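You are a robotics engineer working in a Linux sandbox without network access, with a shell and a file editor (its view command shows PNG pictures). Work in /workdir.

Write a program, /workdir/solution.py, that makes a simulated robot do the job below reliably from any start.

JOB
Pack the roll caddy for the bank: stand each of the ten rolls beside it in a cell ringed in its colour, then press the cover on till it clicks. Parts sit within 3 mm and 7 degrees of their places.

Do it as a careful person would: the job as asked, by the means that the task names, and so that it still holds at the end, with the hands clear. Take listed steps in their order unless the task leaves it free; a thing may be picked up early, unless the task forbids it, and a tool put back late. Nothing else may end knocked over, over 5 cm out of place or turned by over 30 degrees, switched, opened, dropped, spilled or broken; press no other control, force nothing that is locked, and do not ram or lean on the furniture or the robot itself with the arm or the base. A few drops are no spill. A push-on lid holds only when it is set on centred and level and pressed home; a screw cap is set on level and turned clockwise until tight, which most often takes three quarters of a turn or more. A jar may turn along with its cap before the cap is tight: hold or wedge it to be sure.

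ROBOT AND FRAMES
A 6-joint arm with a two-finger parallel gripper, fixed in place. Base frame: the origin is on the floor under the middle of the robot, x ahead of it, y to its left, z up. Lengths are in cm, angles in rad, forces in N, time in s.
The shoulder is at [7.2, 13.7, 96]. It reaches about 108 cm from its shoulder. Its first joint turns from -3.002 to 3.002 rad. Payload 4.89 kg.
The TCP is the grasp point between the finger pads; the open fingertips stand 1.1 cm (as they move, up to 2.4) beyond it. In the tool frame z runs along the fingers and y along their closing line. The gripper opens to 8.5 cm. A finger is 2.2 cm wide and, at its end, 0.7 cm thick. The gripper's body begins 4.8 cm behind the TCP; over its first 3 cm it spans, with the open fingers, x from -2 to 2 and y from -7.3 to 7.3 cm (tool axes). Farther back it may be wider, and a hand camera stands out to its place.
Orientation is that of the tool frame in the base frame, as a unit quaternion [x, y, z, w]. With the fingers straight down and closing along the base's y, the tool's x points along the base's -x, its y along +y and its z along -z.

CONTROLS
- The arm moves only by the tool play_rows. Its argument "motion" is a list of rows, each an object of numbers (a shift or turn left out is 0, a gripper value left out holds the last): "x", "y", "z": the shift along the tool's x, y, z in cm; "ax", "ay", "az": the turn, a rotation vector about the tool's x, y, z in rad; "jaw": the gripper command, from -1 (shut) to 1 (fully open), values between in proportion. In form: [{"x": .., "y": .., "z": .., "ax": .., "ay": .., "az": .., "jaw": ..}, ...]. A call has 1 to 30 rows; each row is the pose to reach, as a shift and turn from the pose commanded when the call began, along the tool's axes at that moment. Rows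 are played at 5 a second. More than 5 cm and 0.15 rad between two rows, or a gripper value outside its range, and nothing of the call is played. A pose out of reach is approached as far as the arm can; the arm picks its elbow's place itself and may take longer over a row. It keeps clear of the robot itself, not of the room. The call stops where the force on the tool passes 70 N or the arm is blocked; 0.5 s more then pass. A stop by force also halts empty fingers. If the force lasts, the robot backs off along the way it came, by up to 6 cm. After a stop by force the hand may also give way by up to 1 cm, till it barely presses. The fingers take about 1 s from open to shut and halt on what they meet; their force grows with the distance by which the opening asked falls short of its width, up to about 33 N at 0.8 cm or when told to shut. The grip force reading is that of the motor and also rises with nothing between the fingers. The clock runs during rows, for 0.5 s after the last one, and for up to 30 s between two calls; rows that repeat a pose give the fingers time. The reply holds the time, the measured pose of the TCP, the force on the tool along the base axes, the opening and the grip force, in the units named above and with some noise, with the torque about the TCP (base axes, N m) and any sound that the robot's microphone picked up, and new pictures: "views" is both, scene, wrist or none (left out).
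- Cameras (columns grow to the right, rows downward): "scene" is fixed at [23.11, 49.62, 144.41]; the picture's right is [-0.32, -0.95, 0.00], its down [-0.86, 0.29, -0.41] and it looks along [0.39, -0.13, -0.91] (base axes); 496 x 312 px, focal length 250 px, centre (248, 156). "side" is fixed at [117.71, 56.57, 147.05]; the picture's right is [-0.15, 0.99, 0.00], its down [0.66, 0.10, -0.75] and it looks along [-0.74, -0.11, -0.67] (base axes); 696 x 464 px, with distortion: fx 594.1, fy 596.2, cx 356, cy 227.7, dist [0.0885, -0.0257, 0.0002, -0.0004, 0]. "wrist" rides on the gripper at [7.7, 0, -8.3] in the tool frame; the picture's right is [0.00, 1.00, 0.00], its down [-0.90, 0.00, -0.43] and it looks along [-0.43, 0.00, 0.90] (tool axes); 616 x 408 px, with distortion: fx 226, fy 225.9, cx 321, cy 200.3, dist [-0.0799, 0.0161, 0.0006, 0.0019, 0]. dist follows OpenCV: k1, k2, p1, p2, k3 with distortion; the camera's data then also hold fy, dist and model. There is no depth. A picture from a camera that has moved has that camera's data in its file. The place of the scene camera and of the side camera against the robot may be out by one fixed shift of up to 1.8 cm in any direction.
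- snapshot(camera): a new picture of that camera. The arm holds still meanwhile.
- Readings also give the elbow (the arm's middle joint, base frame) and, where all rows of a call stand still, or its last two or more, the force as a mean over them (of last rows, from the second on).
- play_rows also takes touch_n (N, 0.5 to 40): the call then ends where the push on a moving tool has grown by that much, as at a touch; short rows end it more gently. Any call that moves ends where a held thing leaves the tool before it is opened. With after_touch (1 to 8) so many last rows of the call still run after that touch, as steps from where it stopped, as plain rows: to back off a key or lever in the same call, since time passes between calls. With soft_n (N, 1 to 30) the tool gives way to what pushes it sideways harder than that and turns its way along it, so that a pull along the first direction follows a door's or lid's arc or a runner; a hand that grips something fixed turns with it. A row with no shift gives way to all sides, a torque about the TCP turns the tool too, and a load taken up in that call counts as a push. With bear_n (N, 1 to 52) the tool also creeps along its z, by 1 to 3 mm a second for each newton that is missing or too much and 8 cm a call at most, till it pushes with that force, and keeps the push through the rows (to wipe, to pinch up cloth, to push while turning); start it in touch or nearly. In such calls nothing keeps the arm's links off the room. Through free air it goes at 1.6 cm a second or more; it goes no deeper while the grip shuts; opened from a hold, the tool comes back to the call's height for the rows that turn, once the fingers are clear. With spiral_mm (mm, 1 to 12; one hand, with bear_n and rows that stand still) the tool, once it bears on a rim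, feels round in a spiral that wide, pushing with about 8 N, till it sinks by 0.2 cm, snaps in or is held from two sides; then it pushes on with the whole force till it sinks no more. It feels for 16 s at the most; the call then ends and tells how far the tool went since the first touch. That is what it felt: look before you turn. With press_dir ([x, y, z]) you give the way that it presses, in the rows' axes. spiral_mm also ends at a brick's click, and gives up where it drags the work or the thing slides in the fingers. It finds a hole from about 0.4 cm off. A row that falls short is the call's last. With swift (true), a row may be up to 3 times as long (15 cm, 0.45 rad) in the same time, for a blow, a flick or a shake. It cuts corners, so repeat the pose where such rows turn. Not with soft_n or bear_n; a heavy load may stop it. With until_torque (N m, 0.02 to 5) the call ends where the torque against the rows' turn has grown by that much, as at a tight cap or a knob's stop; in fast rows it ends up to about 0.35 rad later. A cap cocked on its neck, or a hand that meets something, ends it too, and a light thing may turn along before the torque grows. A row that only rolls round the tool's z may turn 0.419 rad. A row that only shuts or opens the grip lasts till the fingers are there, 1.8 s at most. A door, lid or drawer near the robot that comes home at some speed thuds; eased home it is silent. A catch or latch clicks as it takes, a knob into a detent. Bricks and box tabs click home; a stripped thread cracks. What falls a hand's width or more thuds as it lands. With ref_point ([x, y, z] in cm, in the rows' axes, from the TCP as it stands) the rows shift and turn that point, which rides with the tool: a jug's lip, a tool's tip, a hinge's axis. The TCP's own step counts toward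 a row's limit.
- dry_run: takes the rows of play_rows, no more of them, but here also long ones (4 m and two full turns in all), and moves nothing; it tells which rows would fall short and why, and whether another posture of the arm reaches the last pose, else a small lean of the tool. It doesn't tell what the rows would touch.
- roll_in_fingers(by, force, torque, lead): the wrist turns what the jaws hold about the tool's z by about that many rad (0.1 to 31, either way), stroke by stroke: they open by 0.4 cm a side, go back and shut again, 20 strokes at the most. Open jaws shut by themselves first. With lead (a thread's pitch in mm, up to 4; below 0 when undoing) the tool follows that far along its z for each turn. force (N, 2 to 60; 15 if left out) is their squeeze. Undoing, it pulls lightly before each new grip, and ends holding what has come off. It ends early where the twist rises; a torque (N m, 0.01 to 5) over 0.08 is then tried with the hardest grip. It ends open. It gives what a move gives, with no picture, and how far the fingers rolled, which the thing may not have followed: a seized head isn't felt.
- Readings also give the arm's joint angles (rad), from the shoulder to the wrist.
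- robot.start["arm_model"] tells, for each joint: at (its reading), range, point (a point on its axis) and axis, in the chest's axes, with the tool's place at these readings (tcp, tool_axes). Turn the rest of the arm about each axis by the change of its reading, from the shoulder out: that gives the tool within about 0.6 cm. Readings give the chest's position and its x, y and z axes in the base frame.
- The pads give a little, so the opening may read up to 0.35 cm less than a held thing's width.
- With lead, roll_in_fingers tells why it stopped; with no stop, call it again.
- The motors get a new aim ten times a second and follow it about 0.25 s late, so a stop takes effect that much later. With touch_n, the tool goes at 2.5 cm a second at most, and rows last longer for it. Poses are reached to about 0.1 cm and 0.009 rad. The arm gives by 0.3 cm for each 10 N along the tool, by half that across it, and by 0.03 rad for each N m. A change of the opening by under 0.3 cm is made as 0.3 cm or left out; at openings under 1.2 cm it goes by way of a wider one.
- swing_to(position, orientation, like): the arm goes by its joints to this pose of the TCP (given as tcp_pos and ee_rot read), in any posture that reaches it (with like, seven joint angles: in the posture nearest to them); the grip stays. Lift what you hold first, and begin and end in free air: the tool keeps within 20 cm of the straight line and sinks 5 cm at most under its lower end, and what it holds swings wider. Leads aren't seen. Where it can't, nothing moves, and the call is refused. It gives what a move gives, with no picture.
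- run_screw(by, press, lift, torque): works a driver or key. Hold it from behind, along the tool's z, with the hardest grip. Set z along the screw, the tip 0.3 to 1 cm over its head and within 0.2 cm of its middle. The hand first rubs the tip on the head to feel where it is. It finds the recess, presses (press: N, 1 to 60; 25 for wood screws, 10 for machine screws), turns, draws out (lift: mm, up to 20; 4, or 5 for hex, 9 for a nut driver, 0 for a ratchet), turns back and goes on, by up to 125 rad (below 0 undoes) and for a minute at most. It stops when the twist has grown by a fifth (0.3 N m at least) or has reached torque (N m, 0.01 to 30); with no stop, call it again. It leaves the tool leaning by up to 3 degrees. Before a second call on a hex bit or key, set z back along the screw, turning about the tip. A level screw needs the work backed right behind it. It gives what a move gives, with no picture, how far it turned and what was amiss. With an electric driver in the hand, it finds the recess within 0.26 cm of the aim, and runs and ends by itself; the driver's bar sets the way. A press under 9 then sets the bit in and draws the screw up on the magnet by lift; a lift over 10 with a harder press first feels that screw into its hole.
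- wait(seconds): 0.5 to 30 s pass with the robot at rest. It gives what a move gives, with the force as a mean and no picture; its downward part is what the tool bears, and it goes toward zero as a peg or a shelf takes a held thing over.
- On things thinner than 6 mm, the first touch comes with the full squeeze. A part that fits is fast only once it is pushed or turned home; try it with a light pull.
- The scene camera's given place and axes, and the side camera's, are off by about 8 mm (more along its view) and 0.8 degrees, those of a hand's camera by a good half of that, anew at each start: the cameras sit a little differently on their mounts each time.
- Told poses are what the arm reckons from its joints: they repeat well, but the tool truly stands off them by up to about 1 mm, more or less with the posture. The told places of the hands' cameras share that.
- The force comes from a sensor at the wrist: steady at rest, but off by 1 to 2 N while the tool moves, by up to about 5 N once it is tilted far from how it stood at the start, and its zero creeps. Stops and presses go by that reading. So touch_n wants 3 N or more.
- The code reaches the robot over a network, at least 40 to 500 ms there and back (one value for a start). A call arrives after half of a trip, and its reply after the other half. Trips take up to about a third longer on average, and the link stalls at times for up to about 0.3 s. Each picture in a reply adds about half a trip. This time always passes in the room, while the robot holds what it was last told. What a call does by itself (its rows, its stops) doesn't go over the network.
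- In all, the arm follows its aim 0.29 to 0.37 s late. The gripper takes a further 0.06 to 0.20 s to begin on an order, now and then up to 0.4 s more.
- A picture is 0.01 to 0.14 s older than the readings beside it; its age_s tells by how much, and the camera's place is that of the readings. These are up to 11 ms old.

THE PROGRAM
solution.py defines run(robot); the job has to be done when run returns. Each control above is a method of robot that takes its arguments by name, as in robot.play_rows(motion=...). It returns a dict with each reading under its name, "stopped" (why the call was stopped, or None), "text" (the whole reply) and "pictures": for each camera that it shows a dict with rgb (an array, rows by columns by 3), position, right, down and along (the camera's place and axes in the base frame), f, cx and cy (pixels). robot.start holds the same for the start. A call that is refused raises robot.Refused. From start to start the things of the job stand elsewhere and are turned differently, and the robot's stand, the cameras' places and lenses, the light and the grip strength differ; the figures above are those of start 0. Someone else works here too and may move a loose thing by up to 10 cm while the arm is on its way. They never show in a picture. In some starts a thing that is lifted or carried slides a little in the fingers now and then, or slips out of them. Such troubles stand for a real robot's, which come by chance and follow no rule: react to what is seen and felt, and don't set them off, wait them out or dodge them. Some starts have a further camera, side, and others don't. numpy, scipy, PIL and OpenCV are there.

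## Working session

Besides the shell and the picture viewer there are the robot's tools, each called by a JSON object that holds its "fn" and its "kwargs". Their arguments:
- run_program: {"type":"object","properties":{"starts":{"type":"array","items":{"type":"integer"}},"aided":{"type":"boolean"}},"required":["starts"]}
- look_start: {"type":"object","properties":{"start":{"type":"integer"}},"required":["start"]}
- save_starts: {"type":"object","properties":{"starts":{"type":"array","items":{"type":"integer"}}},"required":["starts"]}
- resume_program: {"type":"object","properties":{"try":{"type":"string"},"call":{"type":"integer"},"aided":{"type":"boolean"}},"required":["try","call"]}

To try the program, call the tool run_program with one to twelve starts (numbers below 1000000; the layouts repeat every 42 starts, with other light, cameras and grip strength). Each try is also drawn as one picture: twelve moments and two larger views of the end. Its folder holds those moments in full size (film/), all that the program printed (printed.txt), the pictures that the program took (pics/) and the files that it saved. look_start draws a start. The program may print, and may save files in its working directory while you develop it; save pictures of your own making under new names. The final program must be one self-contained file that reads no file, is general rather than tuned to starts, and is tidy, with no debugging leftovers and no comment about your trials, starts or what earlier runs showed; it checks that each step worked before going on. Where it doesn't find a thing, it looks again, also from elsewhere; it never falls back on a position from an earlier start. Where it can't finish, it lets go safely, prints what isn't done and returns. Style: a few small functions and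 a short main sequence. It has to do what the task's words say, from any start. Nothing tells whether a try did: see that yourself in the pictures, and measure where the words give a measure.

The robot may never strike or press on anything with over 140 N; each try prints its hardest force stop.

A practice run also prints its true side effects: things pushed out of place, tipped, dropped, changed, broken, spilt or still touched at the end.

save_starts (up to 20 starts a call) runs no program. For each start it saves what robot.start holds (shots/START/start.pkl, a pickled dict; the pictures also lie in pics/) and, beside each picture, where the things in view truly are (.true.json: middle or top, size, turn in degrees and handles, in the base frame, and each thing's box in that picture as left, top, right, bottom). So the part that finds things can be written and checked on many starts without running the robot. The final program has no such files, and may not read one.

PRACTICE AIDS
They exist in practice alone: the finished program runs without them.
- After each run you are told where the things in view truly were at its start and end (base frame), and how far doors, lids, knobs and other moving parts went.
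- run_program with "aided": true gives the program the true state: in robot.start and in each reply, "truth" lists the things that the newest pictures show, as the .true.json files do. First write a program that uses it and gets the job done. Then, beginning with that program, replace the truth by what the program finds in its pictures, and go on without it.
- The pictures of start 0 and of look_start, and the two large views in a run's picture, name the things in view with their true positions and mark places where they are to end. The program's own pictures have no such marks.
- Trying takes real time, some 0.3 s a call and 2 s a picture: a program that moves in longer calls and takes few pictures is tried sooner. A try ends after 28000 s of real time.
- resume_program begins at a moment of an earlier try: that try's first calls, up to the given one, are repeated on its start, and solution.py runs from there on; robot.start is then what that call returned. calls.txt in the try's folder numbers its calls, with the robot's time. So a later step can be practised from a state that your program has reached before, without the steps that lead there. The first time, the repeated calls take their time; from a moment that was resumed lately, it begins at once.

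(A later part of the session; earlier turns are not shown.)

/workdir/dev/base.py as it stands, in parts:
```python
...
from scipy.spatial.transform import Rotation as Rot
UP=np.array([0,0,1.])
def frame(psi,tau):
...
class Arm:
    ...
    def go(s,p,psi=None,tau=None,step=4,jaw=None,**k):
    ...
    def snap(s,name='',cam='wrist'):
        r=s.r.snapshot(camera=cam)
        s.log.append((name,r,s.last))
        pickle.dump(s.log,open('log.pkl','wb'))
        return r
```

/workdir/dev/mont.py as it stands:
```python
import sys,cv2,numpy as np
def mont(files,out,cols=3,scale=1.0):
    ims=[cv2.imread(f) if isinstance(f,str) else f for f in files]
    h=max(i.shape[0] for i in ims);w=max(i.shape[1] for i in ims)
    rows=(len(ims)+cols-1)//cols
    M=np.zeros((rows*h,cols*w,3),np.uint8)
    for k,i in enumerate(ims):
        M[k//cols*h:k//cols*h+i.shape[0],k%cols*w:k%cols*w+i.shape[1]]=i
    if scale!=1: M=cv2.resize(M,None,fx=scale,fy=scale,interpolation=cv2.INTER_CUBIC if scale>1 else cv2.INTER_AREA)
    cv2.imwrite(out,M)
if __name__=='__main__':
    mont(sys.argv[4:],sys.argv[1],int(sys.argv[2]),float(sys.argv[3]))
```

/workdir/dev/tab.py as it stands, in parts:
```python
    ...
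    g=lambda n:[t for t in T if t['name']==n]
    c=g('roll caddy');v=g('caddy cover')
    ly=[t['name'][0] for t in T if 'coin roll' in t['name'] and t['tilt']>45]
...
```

```bash
cd /workdir; python3 - <<'E'
import pickle,cv2,sys,numpy as np
sys.path.insert(0,'dev')
from mont import mont
ims=[]
for s in [0,2,3,4,5,6,7,8,9,10,11,12]:
    L=pickle.load(open(f'runs/006_start{s}/log.pkl','rb'))
    p=L[8][1]['pictures']['wrist']
    print(s,p['f'],p['fy'],p['cx'],p['cy'],p['dist'],p['rgb'].shape)
    ims.append(L[[8,7,9][len(ims)%3]][1]['pictures']['wrist']['rgb'][20:340,:,::-1])
mont(ims,'/tmp/a.png',3)
E
```

```text
0 226.0 225.9 321.0 200.3 [-0.0799  0.0161  0.0006  0.0019  0.    ] (408, 616, 3)
2 226.0 225.9 321.0 200.3 [-0.0799  0.0161  0.0006  0.0019  0.    ] (408, 616, 3)
3 226.0 225.9 321.0 200.3 [-0.0799  0.0161  0.0006  0.0019  0.    ] (408, 616, 3)
4 226.0 225.9 321.0 200.3 [-0.0799  0.0161  0.0006  0.0019  0.    ] (408, 616, 3)
5 226.0 225.9 321.0 200.3 [-0.0799  0.0161  0.0006  0.0019  0.    ] (408, 616, 3)
6 226.0 225.9 321.0 200.3 [-0.0799  0.0161  0.0006  0.0019  0.    ] (408, 616, 3)
7 226.0 225.9 321.0 200.3 [-0.0799  0.0161  0.0006  0.0019  0.    ] (408, 616, 3)
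8 226.0 225.9 321.0 200.3 [-0.0799  0.0161  0.0006  0.0019  0.    ] (408, 616, 3)
9 226.0 225.9 321.0 200.3 [-0.0799  0.0161  0.0006  0.0019  0.    ] (408, 616, 3)
10 226.0 225.9 321.0 200.3 [-0.0799  0.0161  0.0006  0.0019  0.    ] (408, 616, 3)
11 226.0 225.9 321.0 200.3 [-0.0799  0.0161  0.0006  0.0019  0.    ] (408, 616, 3)
12 226.0 225.9 321.0 200.3 [-0.0799  0.0161  0.0006  0.0019  0.    ] (408, 616, 3)
```

View /tmp/a.png

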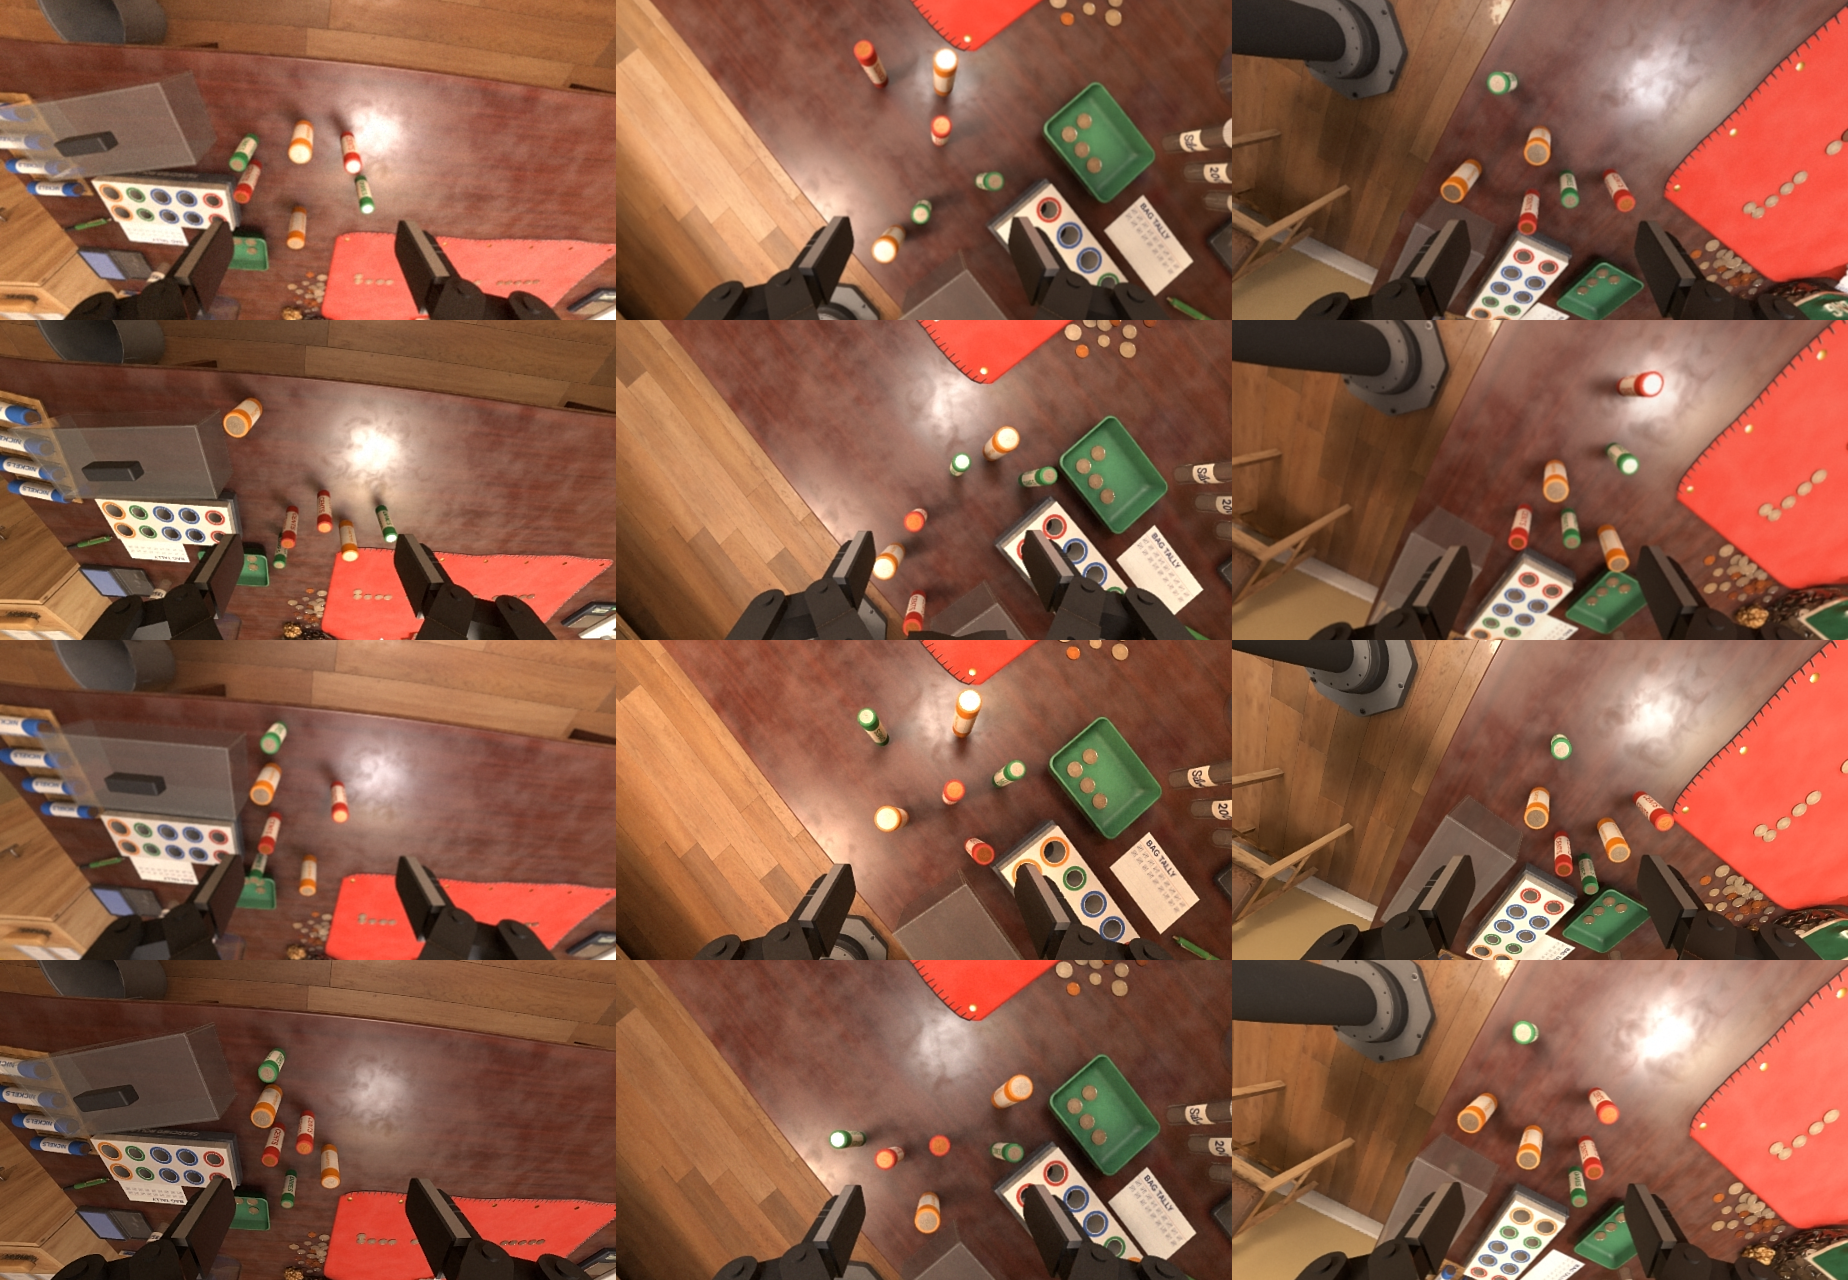

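```bash
cd /workdir; cat > dev/v0.py <<'E'
import numpy as np, cv2, pickle
from scipy.spatial.transform import Rotation as Rot
from scipy.optimize import least_squares
class View:
    def __init__(s,pic,mount=np.zeros(6)):
        s.pic=pic; s.rgb=pic['rgb'].astype(np.float32)
        u,_,vt=np.linalg.svd(np.column_stack([pic['right'],pic['down'],pic['along']])); s.R0=u@vt; s.p0=np.array(pic['position'])
        s.set(mount)
    def set(s,m):
        s.R=s.R0@Rot.from_rotvec(m[3:]).as_matrix(); s.p=s.p0+s.R0@m[:3]
    def project(s,P):
        q=(P-s.p)@s.R; z=np.maximum(q[...,2],1e-3); x=q[...,0]/z; y=q[...,1]/z
        k1,k2,p1,p2,_=s.pic.get('dist',np.zeros(5)); r=x*x+y*y; g=1+k1*r+k2*r*r
        return np.stack([(x*g+2*p1*x*y+p2*(r+2*x*x))*s.pic['f']+s.pic['cx'],(y*g+p1*(r+2*y*y)+2*p2*x*y)*s.pic.get('fy',s.pic['f'])+s.pic['cy']],-1)
    def sample(s,px,img=None):
        img=s.rgb if img is None else img
        px=px.astype(np.float32)
        return cv2.remap(img,px[...,0],px[...,1],cv2.INTER_CUBIC)
def rz(a): return Rot.from_rotvec([0,0,a]).as_matrix()
def rect(v,c,yaw,w,h,res):
    X,Y=np.meshgrid(np.arange(-w,w+1e-6,res),np.arange(h,-h-1e-6,-res))
    return v.sample(v.project(np.stack([X,Y,0*X],-1)@rz(yaw).T+c))
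E
cat > dev/cal0.py <<'E'
import sys; sys.path.insert(0,'dev')
from v0 import *
A=np.linspace(0,2*np.pi,24,endpoint=False); C=np.stack([np.cos(A),np.sin(A),0*A],-1)
COL=np.array([[235,90,70],[90,110,160],[90,110,160],[70,130,60],[240,130,40]])
def rings(x,grow=0):
    pu,pv=x[4:6]; rad=x[6:11]
    P=np.array([[(i-2)*pu,(j-.5)*pv,0]+C*(rad[i]+grow) for i in range(5) for j in range(2)]).reshape(-1,3)
    return P@rz(x[3]).T+x[:3]
def templ(res):
    X,Y=np.meshgrid(np.arange(-10.2,10.21,res),np.arange(4.2,-4.21,-res)); T=np.zeros(X.shape+(3,),np.float32)+[240,215,185]
    for i in range(5):
        for j in range(2):
            d=np.hypot(X-(i-2)*4.2,Y-(j-.5)*4.2); r=[1.55,1.7,1.7,1.5,1.8][i]
            T[d<r]=COL[i]; T[d<r-.5]=[70,55,45]
    return T.astype(np.float32)
out={}
for s in [0,2,3,4,5,6,7,8,9,10,11,12]:
    L=pickle.load(open(f'runs/006_start{s}/log.pkl','rb'))
    t=[t for t in L[0][1]['truth'] if t['name']=='roll caddy'][0]
    x=np.array([*t['centre'][:2],79.6,np.radians(t['yaw']),4.2,4.2,1.55,1.7,1.7,1.5,1.8]); x0=x.copy()
    V=[View(L[i][1]['pictures']['wrist']) for i in (1,2,3,5,6)]
    xs=[]
    for v in V:
        I=rect(v,x[:3],x[3],13.2,7.2,.1); m=cv2.matchTemplate(I,templ(.1),cv2.TM_CCOEFF_NORMED); _,b,_,l=cv2.minMaxLoc(m)
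        y=x.copy(); y[:3]+=rz(x[3])@[l[0]*.1-3,3-l[1]*.1,0]; xs.append(y)
    m=np.zeros(6)
    for it in range(4):
        obs=[]
        for v,y in zip(V,xs):
            p=v.project(rings(y)); n=v.project(rings(y,.01))-p
            p2=v.project(rings(y)).reshape(10,24,2); tg=(np.roll(p2,1,1)-np.roll(p2,-1,1)).reshape(-1,2); nn=tg[:,::-1]*[1,-1]; nn/=np.linalg.norm(nn,axis=1)[:,None]; n=nn*np.sign((nn*n).sum(1))[:,None]
            d=np.arange(-2.5,2.51,.25); pr=v.sample(p[:,None]+d[None,:,None]*n[:,None]).mean(-1)
            g=pr[:,4:]-pr[:,:-4]; k=np.clip(g.argmax(1),1,g.shape[1]-2); r=np.arange(len(k))
            a,b,c=g[r,k-1],g[r,k],g[r,k+1]; off=d[2:-2][k]+.25*np.clip(.5*(a-c)/np.minimum(a-2*b+c,-1e-3),-1,1)
            w=(b>10)&(pr[:,-1]>130)
            obs.append((p+off[:,None]*n,n,w))
        def res(z):
            o=[]
            for v,(q,n,w) in zip(V,obs):
                v.set(z[:6]); o.append(((v.project(rings(z[6:]))-q)*n).sum(1)[w])
            return np.concatenate(o)
        r=least_squares(res,np.r_[m,x],loss='soft_l1' if it<2 else 'cauchy',f_scale=.3); m=r.x[:6];x=r.x[6:]; res(r.x); xs=[x]*len(V)
    print(s,'mount',np.round(m[:3],2),np.round(np.degrees(m[3:]),2),'err',np.round(x[:3]-x0[:3],2),np.round(np.degrees(x[3]-x0[3]),1),np.round(x[4:],3),'med %.2f'%np.median(abs(r.fun)))
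    out[s]=(m,x)
pickle.dump(out,open('dev/cal0.pkl','wb'))
E
python3 dev/cal0.py
```

```text
0 mount [0.33 0.08 0.28] [-0.08  0.33  0.25] err [ 0.04 -0.   -0.08] 0.1 [4.098 4.201 1.523 1.632 1.634 1.471 1.793] med 0.14
2 mount [ 0.29  0.13 -0.22] [-0.43  0.31 -0.04] err [ 0.02  0.06 -0.07] -0.3 [4.101 4.204 1.532 1.645 1.645 1.481 1.801] med 0.09
3 mount [-0.05  0.22  0.54] [ 0.15  0.44 -0.29] err [ 0.07 -0.06 -0.04] 0.2 [4.08  4.181 1.527 1.64  1.642 1.478 1.793] med 0.10
4 mount [ 0.04  0.19 -0.62] [-0.53  0.51  0.28] err [ 0.08 -0.11 -0.04] -0.2 [4.109 4.211 1.539 1.65  1.651 1.49  1.812] med 0.10
5 mount [-0.59  0.35 -0.87] [-0.57 -0.29  0.48] err [ 0.01 -0.07 -0.09] 0.1 [4.22  4.186 1.278 1.597 1.646 1.46  1.541] med 0.45
6 mount [ 0.01 -0.19  0.53] [-0.46 -0.07  0.4 ] err [ 0.03 -0.05 -0.04] -0.1 [4.112 4.216 1.533 1.645 1.647 1.486 1.804] med 0.10
7 mount [ 0.12  0.31 -0.56] [-0.02 -0.1  -0.49] err [-0.04 -0.1  -0.04] 0.4 [4.088 4.184 1.512 1.632 1.631 1.469 1.784] med 0.10
8 mount [ 0.13 -0.21  0.2 ] [-0.61  0.   -0.22] err [-0.05  0.01 -0.02] 0.4 [4.097 4.2   1.544 1.658 1.654 1.489 1.811] med 0.09
9 mount [-0.18  0.32  0.38] [-0.3   0.18  0.22] err [-0.04 -0.12 -0.09] 0.1 [4.101 4.199 1.545 1.655 1.656 1.495 1.813] med 0.11
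10 mount [-0.06  0.33  0.93] [-0.1   0.46 -0.08] err [-0.06  0.05 -0.05] 0.1 [4.102 4.205 1.553 1.664 1.663 1.5   1.818] med 0.09
11 mount [-0.46 -0.24 -0.  ] [-0.6   0.16 -0.22] err [-0.1  -0.13 -0.04] 0.1 [4.094 4.191 1.541 1.654 1.654 1.489 1.807] med 0.12
12 mount [ 0.49 -0.12  0.22] [-0.56 -0.01 -0.42] err [ 0.05 -0.03 -0.03] 0.5 [4.093 4.195 1.537 1.647 1.643 1.477 1.787] med 0.13
```

```bash
cd /workdir; cat > dev/meas.py <<'E'
import sys; sys.path.insert(0,'dev')
from v0 import *
from mont import mont
cal=pickle.load(open('dev/cal0.pkl','rb'))
def grid(I,w,h,res):
    I=np.clip(I,0,255).astype(np.uint8)[...,::-1].copy()
    for a in range(-int(w),int(w)+1):
        x=int(round((a+w)/res)); cv2.line(I,(x,0),(x,8),(0,255,255)); cv2.putText(I,str(a),(x-5,20),0,.35,(0,255,255))
    for a in range(-int(h),int(h)+1):
        y=int(round((h-a)/res)); cv2.line(I,(0,y),(8,y),(0,255,255)); cv2.putText(I,str(a),(10,y+4),0,.35,(0,255,255))
    return I
ims=[]
def edges(p,xs,n=8):
    g=np.gradient(cv2.GaussianBlur(p[:,None].astype(np.float32),(0,0),1.5)[:,0]); a=abs(g)
    k=[i for i in range(1,len(g)-1) if a[i]>=a[i-1] and a[i]>a[i+1]]; k=sorted(sorted(k,key=lambda i:-a[i])[:n])
    return ' '.join('%.2f%s'%(xs[i],'+' if g[i]>0 else '-') for i in k)
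for s in (3,8,11):
    L=pickle.load(open(f'runs/006_start{s}/log.pkl','rb')); m,x=cal[s]
    v=View(L[6][1]['pictures']['wrist'],m)
    I=rect(v,x[:3],x[3],12,6,.02).mean(-1); xs=np.arange(-12,12.001,.02); ys=np.arange(6,-6.001,-.02)
    print(s,'u',edges(I[290:310].mean(0),xs,2),'| v',edges(I[:,490:505].mean(1),ys,2))
    for i in range(5):
        cx=int((12+(i-2)*4.1)/.02); cy=int((6-2.1)/.02)
        P=cv2.warpPolar(I,(100,90),(cx,cy),100,0).mean(0); print('  ring',i,edges(P[35:],np.arange(35,100)*.02,3))
    if s==8: ims.append(grid(rect(v,x[:3],x[3],12,6,.025),12,6,.025))
    t=[t for t in L[5][1]['truth'] if t['name']=='caddy cover'][0]
    v=View(L[5][1]['pictures']['wrist'],m)
    I=rect(v,np.r_[t['centre'][:2],85.2],np.radians(t['yaw']),12,6,.02).mean(-1)
    print('  handle',edges(I[285:315,400:800].mean(0),xs[400:800],2),'|',edges(I[220:380,520:680].mean(1),ys[220:380],2))
    if s==8:
        ims.append(grid(rect(v,np.r_[t['centre'][:2],85.2],np.radians(t['yaw']),12,6,.025),12,6,.025))
        ims.append(grid(rect(v,np.r_[t['centre'][:2],83.7],np.radians(t['yaw']),12,6,.025)*1.5,12,6,.025))
        v=View(L[3][1]['pictures']['wrist'],m)
        ims.append(grid(rect(v,np.r_[t['centre'][:2],83.7],np.radians(t['yaw']),12,6,.025)*1.5,12,6,.025))
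        t=[t for t in L[4][1]['truth'] if t['name']=='roll rest'][0]; print(t)
        v=View(L[4][1]['pictures']['wrist'],m)
        ims.append(grid(rect(v,np.r_[t['centre'][:2],77.5],np.radians(t['yaw']+90),12,6,.025),12,6,.025))
        # vertical slice along the caddy's end face
        v=View(L[9][1]['pictures']['wrist'],m)
        Y,Z=np.meshgrid(np.arange(-12,12.001,.025),np.arange(6,-6.001,-.025))
        ims.append(grid(v.sample(v.project(np.stack([10.9+0*Y,Y,Z-3.6],-1)@rz(x[3]).T+x[:3]))*1.5,12,6,.025))
mont(ims,'/tmp/a.png',2)
E
python3 dev/meas.py
```

```text
3 u -10.34+ 9.62- | v 4.30+ -4.32-
  ring 0 1.02+ 1.24- 1.54+
  ring 1 1.12+ 1.32- 1.64+
  ring 2 1.12+ 1.32- 1.64+
  ring 3 0.94+ 1.16- 1.48+
  ring 4 1.30+ 1.50- 1.80+
  handle -3.14- 2.86+ | 0.86- -0.88+
8 u -9.90+ 10.38- | v 4.32+ -4.32-
  ring 0 1.04+ 1.20- 1.56+
  ring 1 1.16+ 1.30- 1.66+
  ring 2 1.14+ 1.30- 1.66+
  ring 3 0.98+ 1.14- 1.48+
  ring 4 1.30+ 1.46- 1.80+
  handle -2.94- 2.94+ | 0.86- -0.90+
{'name': 'roll rest', 'centre': [69.9, 46.0, 76.4], 'size': [9.2, 17.6, 0.8], 'yaw': -51.0, 'tilt': 0, 'foot_top_z': [76.0, 76.8]}
11 u -10.38+ 10.40- | v 4.32+ -4.32-
  ring 0 1.04+ 1.20- 1.54+
  ring 1 1.14+ 1.30- 1.66+
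  ring 2 1.14+ 1.30- 1.66+
  ring 3 0.96+ 1.14- 1.50+
  ring 4 1.30+ 1.48- 1.80+
  handle -2.94- 2.98+ | 0.82- -1.00+
```

View /tmp/a.png

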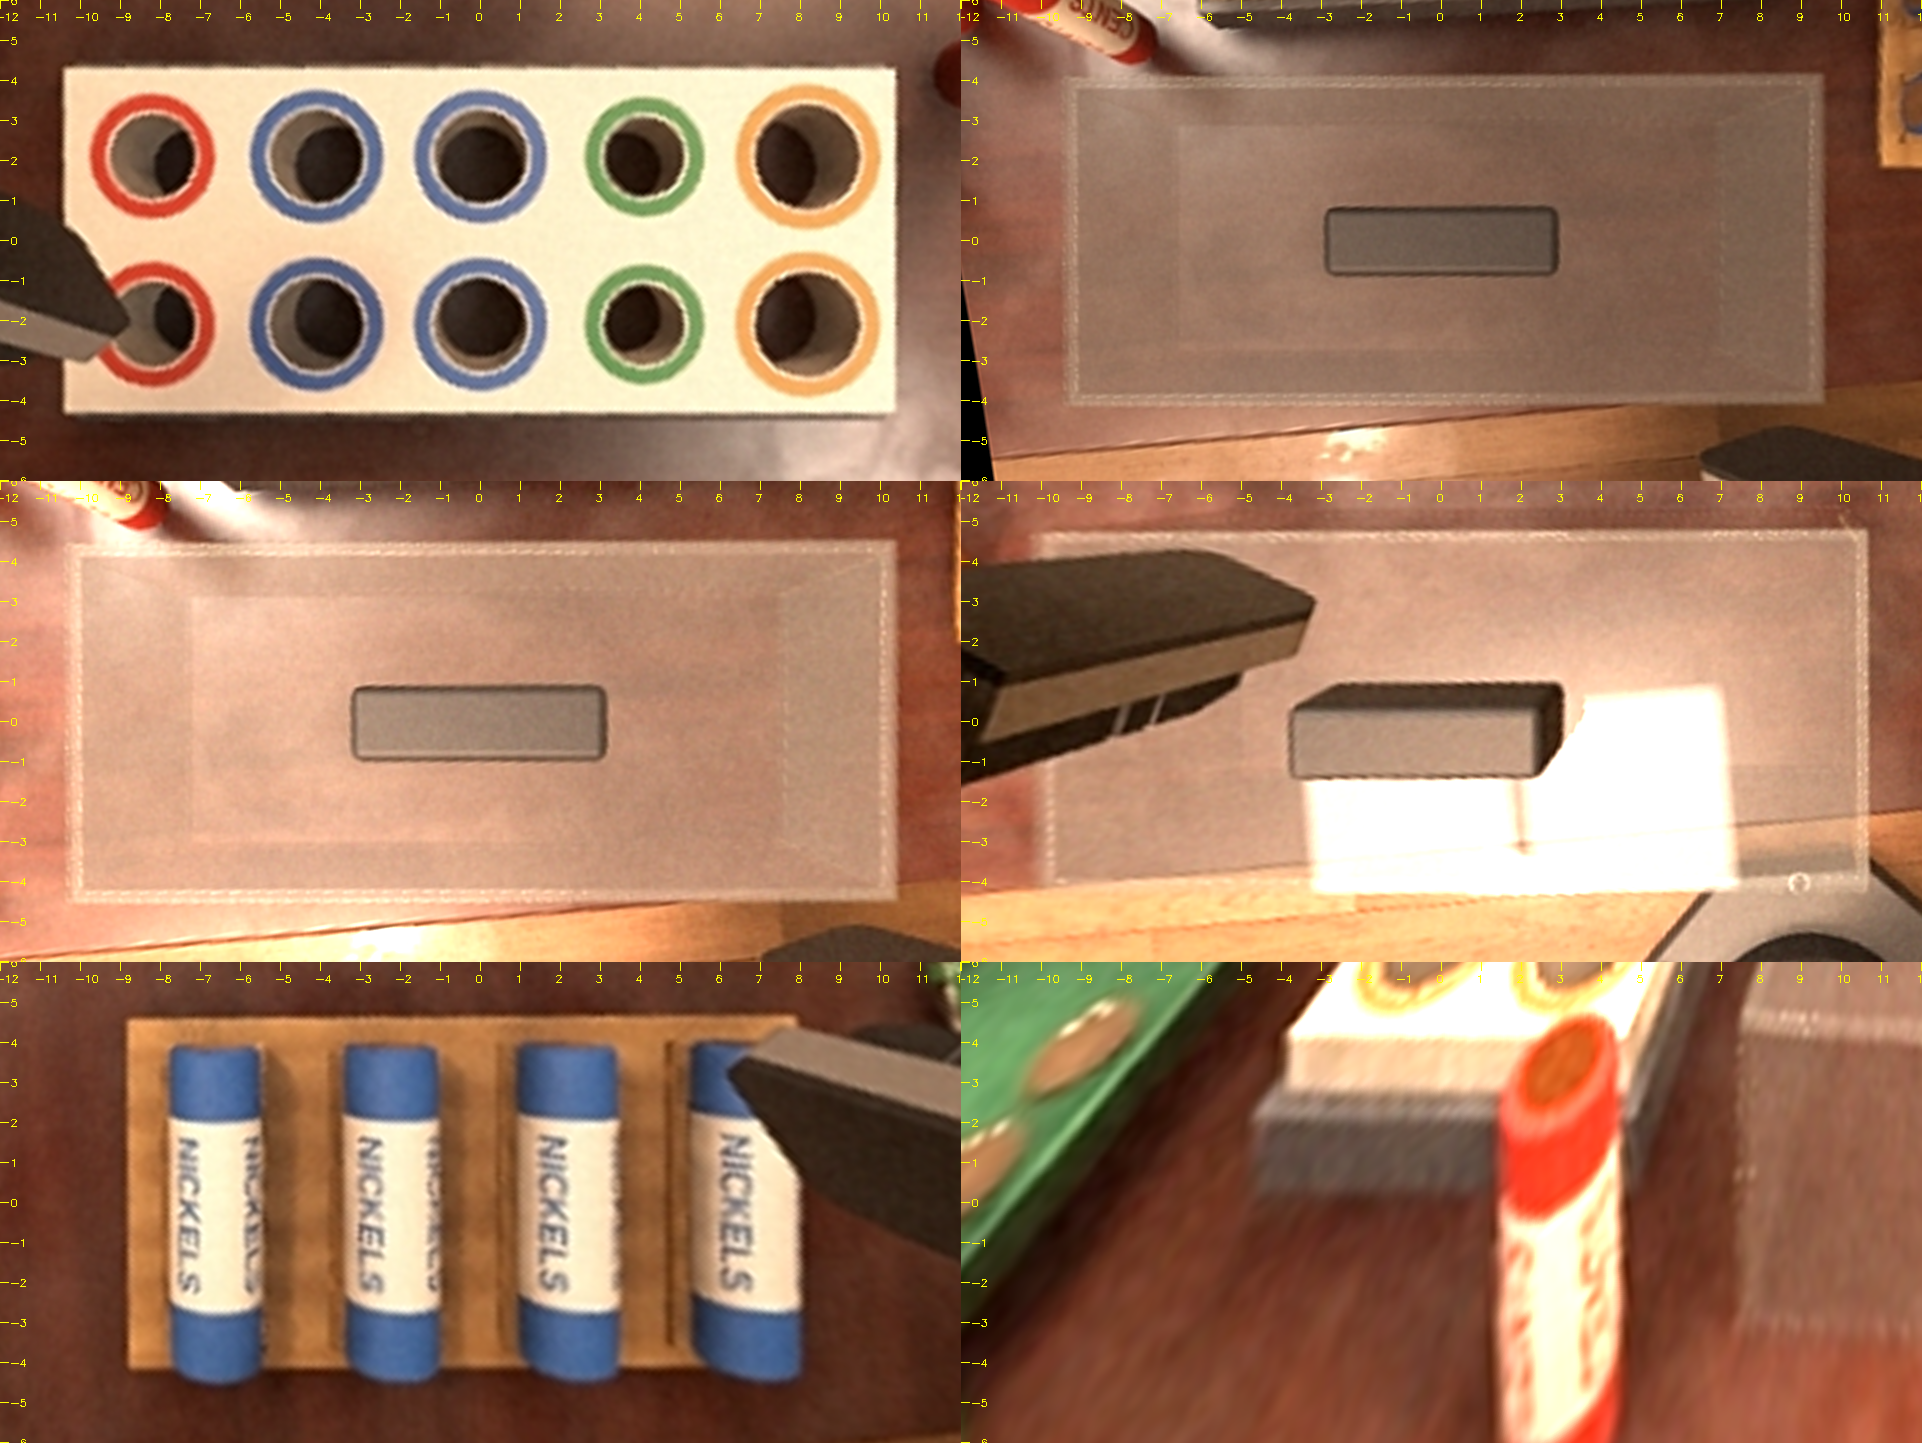

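```bash
cd /workdir; sed -i "s/^UP=np.array/import builtins\n_f=open('out.txt','w')\ndef print(*a): builtins.print(*a,file=_f,flush=True)\nUP=np.array/" dev/base.py; cat dev/base.py > solution.py; cat >> solution.py <<'E'
def run(robot):
    a=Arm(robot); rad=np.radians
    a.go([44,64,95],rad(200),rad(-20))
    p0=a.p; R0=a.R
    def show(n): print(n,np.round(R0.T@(a.p-p0),2),np.round(Rot.from_matrix(R0.T@a.R).as_rotvec(),3),a.last['joint angles'],a.last['contact_force'])
    for i in range(2): a.last=robot.wait(seconds=.5); show('wait')
    for i in range(2): a.last=robot.play_rows(motion=[{}]*2); show('zero')
    for d in (.03,.03,.03,.03,.03,.03,-.03,-.03,-.03,-.03,-.03,-.03,.1,.1,-.1,-.1):
        a.last=robot.play_rows(motion=[{'y':d}]*2); show('y%.2f'%d)
    for d in (.03,.03,.03,.03,-.03,-.03,-.03,-.03):
        a.last=robot.play_rows(motion=[{'x':d}]*2); show('x%.2f'%d)
    for d in (1,1,1,-3,3,-3):
        a.last=robot.play_rows(motion=[{'z':d}]*2); show('z%.2f'%d)
    for d in (1,1,-2):
        a.last=robot.play_rows(motion=[{'z':d}]*2,touch_n=5); show('touch z%.2f'%d)
    for d in (1,1,-2):
        a.last=robot.play_rows(motion=[{'z':d}]*2,soft_n=5); show('soft z%.2f'%d)
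    a.go([62,52,112],rad(90),0,jaw=-.45); a.snap('s','side'); a.snap('s','scene')
    a.go([62,52,112],rad(180),0); a.snap('s','side')
    a.go([62,52,112],rad(270),0); a.snap('s','side')
E
```

```text
(no output)
```

{"fn": "run_program", "kwargs": {"starts": [1]}}

```text
start 1: the program ran to its end; ended at 64 s after 48 calls; force stops 0; side effects: none; picture: runs/007_start1/film.png
truly, at the start (base frame, cm): roll caddy middle [44.4, 64.4, 77.8], turned -44.0 degrees; red coin roll middle [21.9, 75.8, 79.9], turned -16.0 degrees; red coin roll middle [28.0, 75.7, 79.9], turned -19.0 degrees; blue coin roll middle [56.9, 52.2, 77.5], turned -130.0 degrees; blue coin roll middle [54.1, 48.9, 77.5], turned -130.0 degrees; blue coin roll middle [51.3, 45.5, 77.5], turned -130.0 degrees; blue coin roll middle [48.4, 42.1, 77.5], turned -130.0 degrees; green coin roll middle [18.1, 84.5, 79.4], turned -57.0 degrees; green coin roll middle [32.5, 73.8, 79.4], turned 29.0 degrees; orange coin roll middle [19.7, 63.1, 79.6], turned 99.0 degrees; orange coin roll middle [29.7, 82.9, 79.6], turned -55.0 degrees; caddy cover middle [34.8, 56.3, 80.6], turned -41.0 degrees; roll rest middle [52.7, 47.2, 76.4], turned -40.0 degrees; nickel middle [47.6, 76.8, 76.5], turned 55.0 degrees; nickel middle [45.7, 78.7, 76.5], turned 5.0 degrees; nickel middle [43.8, 80.6, 76.5], turned -45.0 degrees
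truly, at the end (base frame, cm): roll caddy middle [44.4, 64.4, 77.8], turned -44.0 degrees; red coin roll middle [21.9, 75.8, 79.9], turned -16.0 degrees; red coin roll middle [28.0, 75.7, 79.9], turned -19.0 degrees; blue coin roll middle [56.9, 52.2, 77.5], turned -130.0 degrees; blue coin roll middle [54.1, 48.9, 77.5], turned -130.0 degrees; blue coin roll middle [51.3, 45.5, 77.5], turned -130.0 degrees; blue coin roll middle [48.4, 42.1, 77.5], turned -130.0 degrees; green coin roll middle [18.1, 84.5, 79.4], turned -57.0 degrees; green coin roll middle [32.5, 73.8, 79.4], turned 29.0 degrees; orange coin roll middle [19.7, 63.1, 79.6], turned 99.0 degrees; orange coin roll middle [29.7, 82.9, 79.6], turned -55.0 degrees; caddy cover middle [34.8, 56.3, 80.6], turned -41.0 degrees; tube cap middle [66.5, 73.5, 84.3], turned -45.0 degrees; pen middle [67.2, 55.9, 76.5], turned -25.0 degrees; roll rest middle [52.7, 47.2, 76.4], turned -40.0 degrees; tube cap middle [62.8, 77.2, 84.3], turned -45.0 degrees
```

```bash
cd /workdir; d=$(ls -d runs/*_start1 | tail -1); cat $d/out.txt; python3 dev/mont.py /tmp/a.png 2 1.3 $(ls $d/pics/*side.png | tail -3) $(ls $d/pics/*scene.png | tail -1)
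```

```text
go [44. 64. 95.] [-0.03 -0.07 -0.04] [-0.0003 -0.002  -0.002 ] [0.915, 0.55, 0.0, 1.484, 2.328, 1.754, 0.538] [0.4, 0.0, -0.2] 8.51 2.2
wait [ 0.01 -0.01 -0.01] [ 0.    -0.002 -0.   ] [0.915, 0.55, 0.0, 1.484, 2.33, 1.756, 0.539] [0.0, -0.1, -0.4]
wait [ 0.01 -0.01 -0.01] [ 0.    -0.002 -0.   ] [0.915, 0.55, 0.0, 1.484, 2.33, 1.756, 0.539] [0.1, -0.1, -0.3]
zero [ 0.01 -0.01 -0.01] [ 0.    -0.002 -0.   ] [0.915, 0.55, 0.0, 1.484, 2.33, 1.756, 0.539] [0.2, -0.2, -0.1]
zero [ 0.01 -0.01 -0.01] [ 0.    -0.002 -0.   ] [0.915, 0.55, 0.0, 1.484, 2.33, 1.756, 0.539] [0.2, 0.3, -0.4]
y0.03 [-0.05  0.05  0.03] [ 0.    -0.002 -0.   ] [0.915, 0.552, 0.0, 1.48, 2.328, 1.756, 0.539] [0.3, 0.4, -0.1]
y0.03 [-0.06  0.05  0.02] [ 0.    -0.002 -0.   ] [0.915, 0.552, 0.0, 1.48, 2.328, 1.756, 0.539] [0.2, -0.2, -0.3]
y0.03 [-0.06  0.05  0.02] [ 0.    -0.002 -0.   ] [0.915, 0.552, 0.0, 1.48, 2.328, 1.756, 0.539] [0.1, 0.1, -0.1]
y0.03 [-0.02  0.14 -0.  ] [ 0.    -0.002 -0.   ] [0.916, 0.552, 0.0, 1.48, 2.328, 1.756, 0.539] [0.6, 0.0, 0.1]
y0.03 [-0.07  0.19 -0.01] [ 0.    -0.002 -0.   ] [0.916, 0.553, 0.0, 1.477, 2.328, 1.756, 0.541] [0.7, 0.0, -0.1]
y0.03 [-0.06  0.19 -0.01] [ 0.    -0.002 -0.   ] [0.916, 0.553, 0.0, 1.477, 2.328, 1.756, 0.541] [0.3, 0.0, 0.1]
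y-0.03 [-0.07  0.19 -0.01] [ 0.    -0.002 -0.   ] [0.916, 0.553, 0.0, 1.477, 2.328, 1.756, 0.541] [0.6, -0.2, -0.1]
y-0.03 [-0.06  0.19 -0.01] [ 0.    -0.002 -0.   ] [0.916, 0.553, 0.0, 1.477, 2.327, 1.756, 0.541] [0.6, -0.6, 0.0]
y-0.03 [-0.06  0.19 -0.01] [ 0.    -0.002 -0.   ] [0.916, 0.553, 0.0, 1.477, 2.328, 1.756, 0.541] [0.5, -0.1, 0.1]
y-0.03 [-0.07  0.08 -0.01] [ 0.    -0.002 -0.   ] [0.915, 0.552, 0.0, 1.48, 2.328, 1.756, 0.539] [0.4, 0.0, 0.0]
y-0.03 [-0.07  0.08 -0.01] [ 0.    -0.002 -0.   ] [0.915, 0.552, 0.0, 1.48, 2.328, 1.756, 0.539] [0.1, -0.2, -0.2]
y-0.03 [-0.07  0.08 -0.01] [ 0.    -0.002 -0.   ] [0.915, 0.552, 0.0, 1.48, 2.328, 1.756, 0.539] [0.5, -0.2, -0.5]
y0.10 [-0.07  0.08 -0.01] [ 0.    -0.002 -0.   ] [0.915, 0.552, 0.0, 1.48, 2.328, 1.756, 0.539] [0.5, -0.5, -0.4]
y0.10 [-0.08  0.23  0.02] [ 0.    -0.002 -0.   ] [0.916, 0.553, 0.0, 1.477, 2.327, 1.756, 0.541] [-0.1, 0.5, -0.1]
y-0.10 [-0.08  0.13 -0.  ] [ 0.    -0.002 -0.   ] [0.915, 0.552, 0.0, 1.478, 2.328, 1.756, 0.539] [0.3, 0.2, 0.3]
y-0.10 [-0.03  0.   -0.03] [ 0.    -0.002 -0.   ] [0.913, 0.55, 0.0, 1.484, 2.33, 1.754, 0.538] [0.4, -0.1, -0.2]
x0.03 [-0.03  0.02 -0.03] [ 0.    -0.002 -0.   ] [0.913, 0.55, 0.0, 1.482, 2.33, 1.756, 0.538] [0.0, -0.1, -0.4]
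x0.03 [-0.03  0.01 -0.03] [ 0.    -0.002 -0.   ] [0.913, 0.55, 0.0, 1.482, 2.33, 1.756, 0.538] [0.5, 0.1, -0.2]
x0.03 [-0.03  0.02 -0.03] [ 0.    -0.002 -0.   ] [0.913, 0.55, 0.0, 1.482, 2.33, 1.756, 0.538] [0.3, 0.0, -0.5]
x0.03 [ 0.03  0.09 -0.04] [ 0.    -0.002 -0.   ] [0.915, 0.55, 0.0, 1.482, 2.328, 1.756, 0.539] [0.4, 0.1, -0.3]
x-0.03 [ 0.02  0.09 -0.04] [ 0.    -0.002 -0.   ] [0.915, 0.55, 0.0, 1.482, 2.33, 1.756, 0.539] [0.2, 0.0, -0.4]
x-0.03 [-0.03  0.   -0.03] [ 0.    -0.002 -0.   ] [0.913, 0.55, 0.0, 1.482, 2.33, 1.754, 0.538] [0.4, 0.1, 0.0]
x-0.03 [-0.03  0.   -0.03] [ 0.    -0.002 -0.   ] [0.915, 0.55, 0.0, 1.482, 2.33, 1.756, 0.538] [0.4, 0.1, -0.2]
x-0.03 [-0.03  0.   -0.03] [ 0.    -0.002 -0.   ] [0.915, 0.55, 0.0, 1.482, 2.33, 1.756, 0.538] [0.7, 0.4, -0.3]
z1.00 [-0.08  0.03  0.97] [ 0.    -0.002 -0.   ] [0.911, 0.565, 0.0, 1.482, 2.346, 1.754, 0.536] [0.2, -0.5, 0.2]
z1.00 [-0.05  0.02  1.95] [ 0.    -0.002 -0.   ] [0.909, 0.581, 0.0, 1.485, 2.365, 1.754, 0.534] [-0.1, 0.3, 0.1]
z1.00 [-0.06  0.03  3.01] [ 0.    -0.002 -0.   ] [0.906, 0.597, 0.0, 1.485, 2.381, 1.752, 0.531] [0.4, -0.6, 0.1]
z-3.00 [-0.05  0.02  0.01] [ 0.    -0.002 -0.   ] [0.915, 0.55, 0.0, 1.482, 2.33, 1.756, 0.539] [0.5, -0.3, -0.2]
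z3.00 [-0.08  0.02  3.02] [ 0.    -0.002 -0.   ] [0.906, 0.599, 0.0, 1.484, 2.381, 1.752, 0.531] [-0.3, 0.0, -0.1]
z-3.00 [-0.02  0.05  0.02] [ 0.    -0.002 -0.   ] [0.915, 0.55, 0.0, 1.482, 2.33, 1.756, 0.539] [0.8, 0.4, -0.2]
touch z1.00 [-0.04 -0.    1.04] [ 0.    -0.002 -0.   ] [0.911, 0.565, 0.0, 1.484, 2.347, 1.754, 0.536] [0.4, -0.1, 0.1]
touch z1.00 [-0.07  0.01  1.97] [ 0.    -0.002 -0.   ] [0.908, 0.581, 0.0, 1.484, 2.363, 1.754, 0.532] [0.2, -0.4, 0.5]
touch z-2.00 [-0.05  0.02  0.01] [ 0.    -0.002 -0.   ] [0.915, 0.55, 0.0, 1.482, 2.33, 1.756, 0.538] [0.3, 0.1, -0.1]
soft z1.00 [-0.12  0.03  1.02] [ 0.    -0.002 -0.   ] [0.911, 0.567, 0.0, 1.482, 2.346, 1.754, 0.536] [0.2, -0.2, -0.1]
soft z1.00 [-0.06 -0.01  1.97] [ 0.    -0.002 -0.   ] [0.908, 0.581, 0.0, 1.485, 2.365, 1.754, 0.532] [0.3, -0.2, 0.0]
soft z-2.00 [-0.08  0.02  0.03] [ 0.    -0.002 -0.   ] [0.915, 0.552, 0.0, 1.48, 2.33, 1.756, 0.538] [0.5, 0.1, -0.4]
go [ 62.  52. 112.] [-0.02  0.02 -0.02] [-0.0014  0.0014  0.    ] [0.572, 0.681, 0.0, 0.707, 1.384, 1.571, 2.143] [-0.3, -0.3, 0.2] 2.36 55.6
go [ 62.  52. 112.] [ 0.07 -0.02  0.01] [ 0.002  0.004 -0.004] [0.572, 0.677, 0.0, 0.712, 1.393, 1.571, 0.574] [0.1, -0.3, 0.1] 2.36 59.7
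go [ 62.  52. 112.] [-0.02  0.03  0.06] [ 0.0014 -0.0042  0.0057] [0.574, 0.684, 0.0, 0.698, 1.379, 1.573, -1.004] [0.4, 0.2, 0.3] 2.36 63.5
```

View /tmp/a.png

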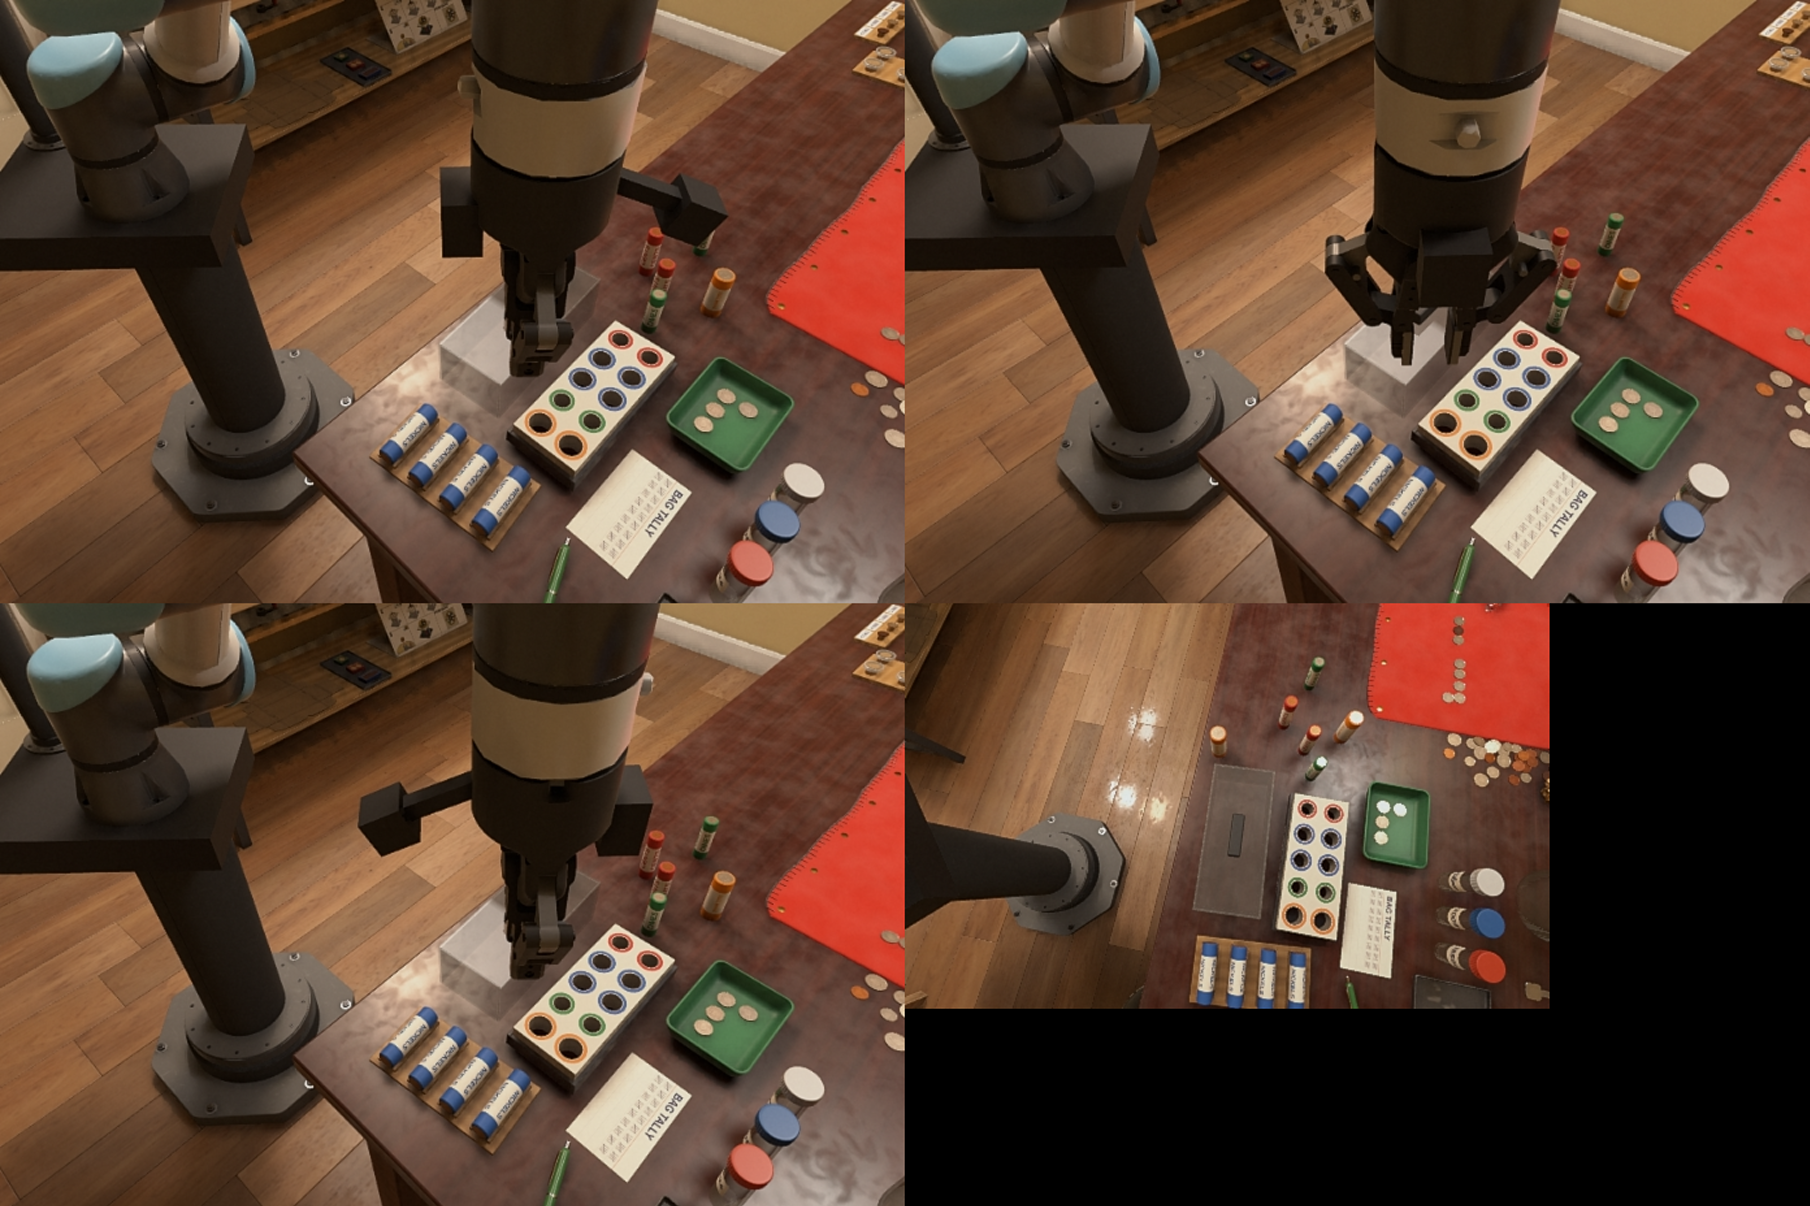

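```bash
cd /workdir; cat > dev/hand.py <<'E'
import sys; sys.path.insert(0,'dev')
from v0 import *
from mont import mont
import itertools
L=pickle.load(open('runs/007_start1/log.pkl','rb'))
def boxes(w):
    h=w/2
    B=[((-1.1,1.1),(h,h+.8),(.4,2.4)),((-1.1,1.1),(h,h+1.4),(-1.35,.4)),((-1.4,1.4),(h,h+3.1),(-3.3,-1.35)),((-2,2),(0,6.3),(-8,-3.3))]
    B+=[(x,(-y[1],-y[0]),z) for x,y,z in B]
    return B+[((-6.2,-3.6),(-2,2),(-11.5,-6.8)),((6.2,10.6),(-1.6,1.6),(-11.8,-7.5)),((-3.8,3.8),(-3.8,3.8),(-14,-7))]
ims=[]
for n,r,l in L:
    if 'side' not in r['pictures']: continue
    v=View(r['pictures']['side']); S=3
    im=cv2.resize(np.clip(v.rgb*1.8,0,255).astype(np.uint8)[...,::-1],None,fx=S,fy=S,interpolation=cv2.INTER_CUBIC)
    R=Rot.from_quat(l['ee_rot']).as_matrix(); p=np.array(l['tcp_pos'])
    for b in boxes(2.36):
        C=np.array(list(itertools.product(*b))); px=((v.project(C@R.T+p)+.5)*S).astype(int)
        for i in range(8):
            for k in (1,2,4):
                if not i&k: cv2.line(im,tuple(map(int,px[i])),tuple(map(int,px[i|k])),(0,255,0),1)
    ims.append(im[250:950,800:1750])
mont(ims,'/tmp/a.png',2,.85)
E
python3 dev/hand.py
```

```text
(no output)
```

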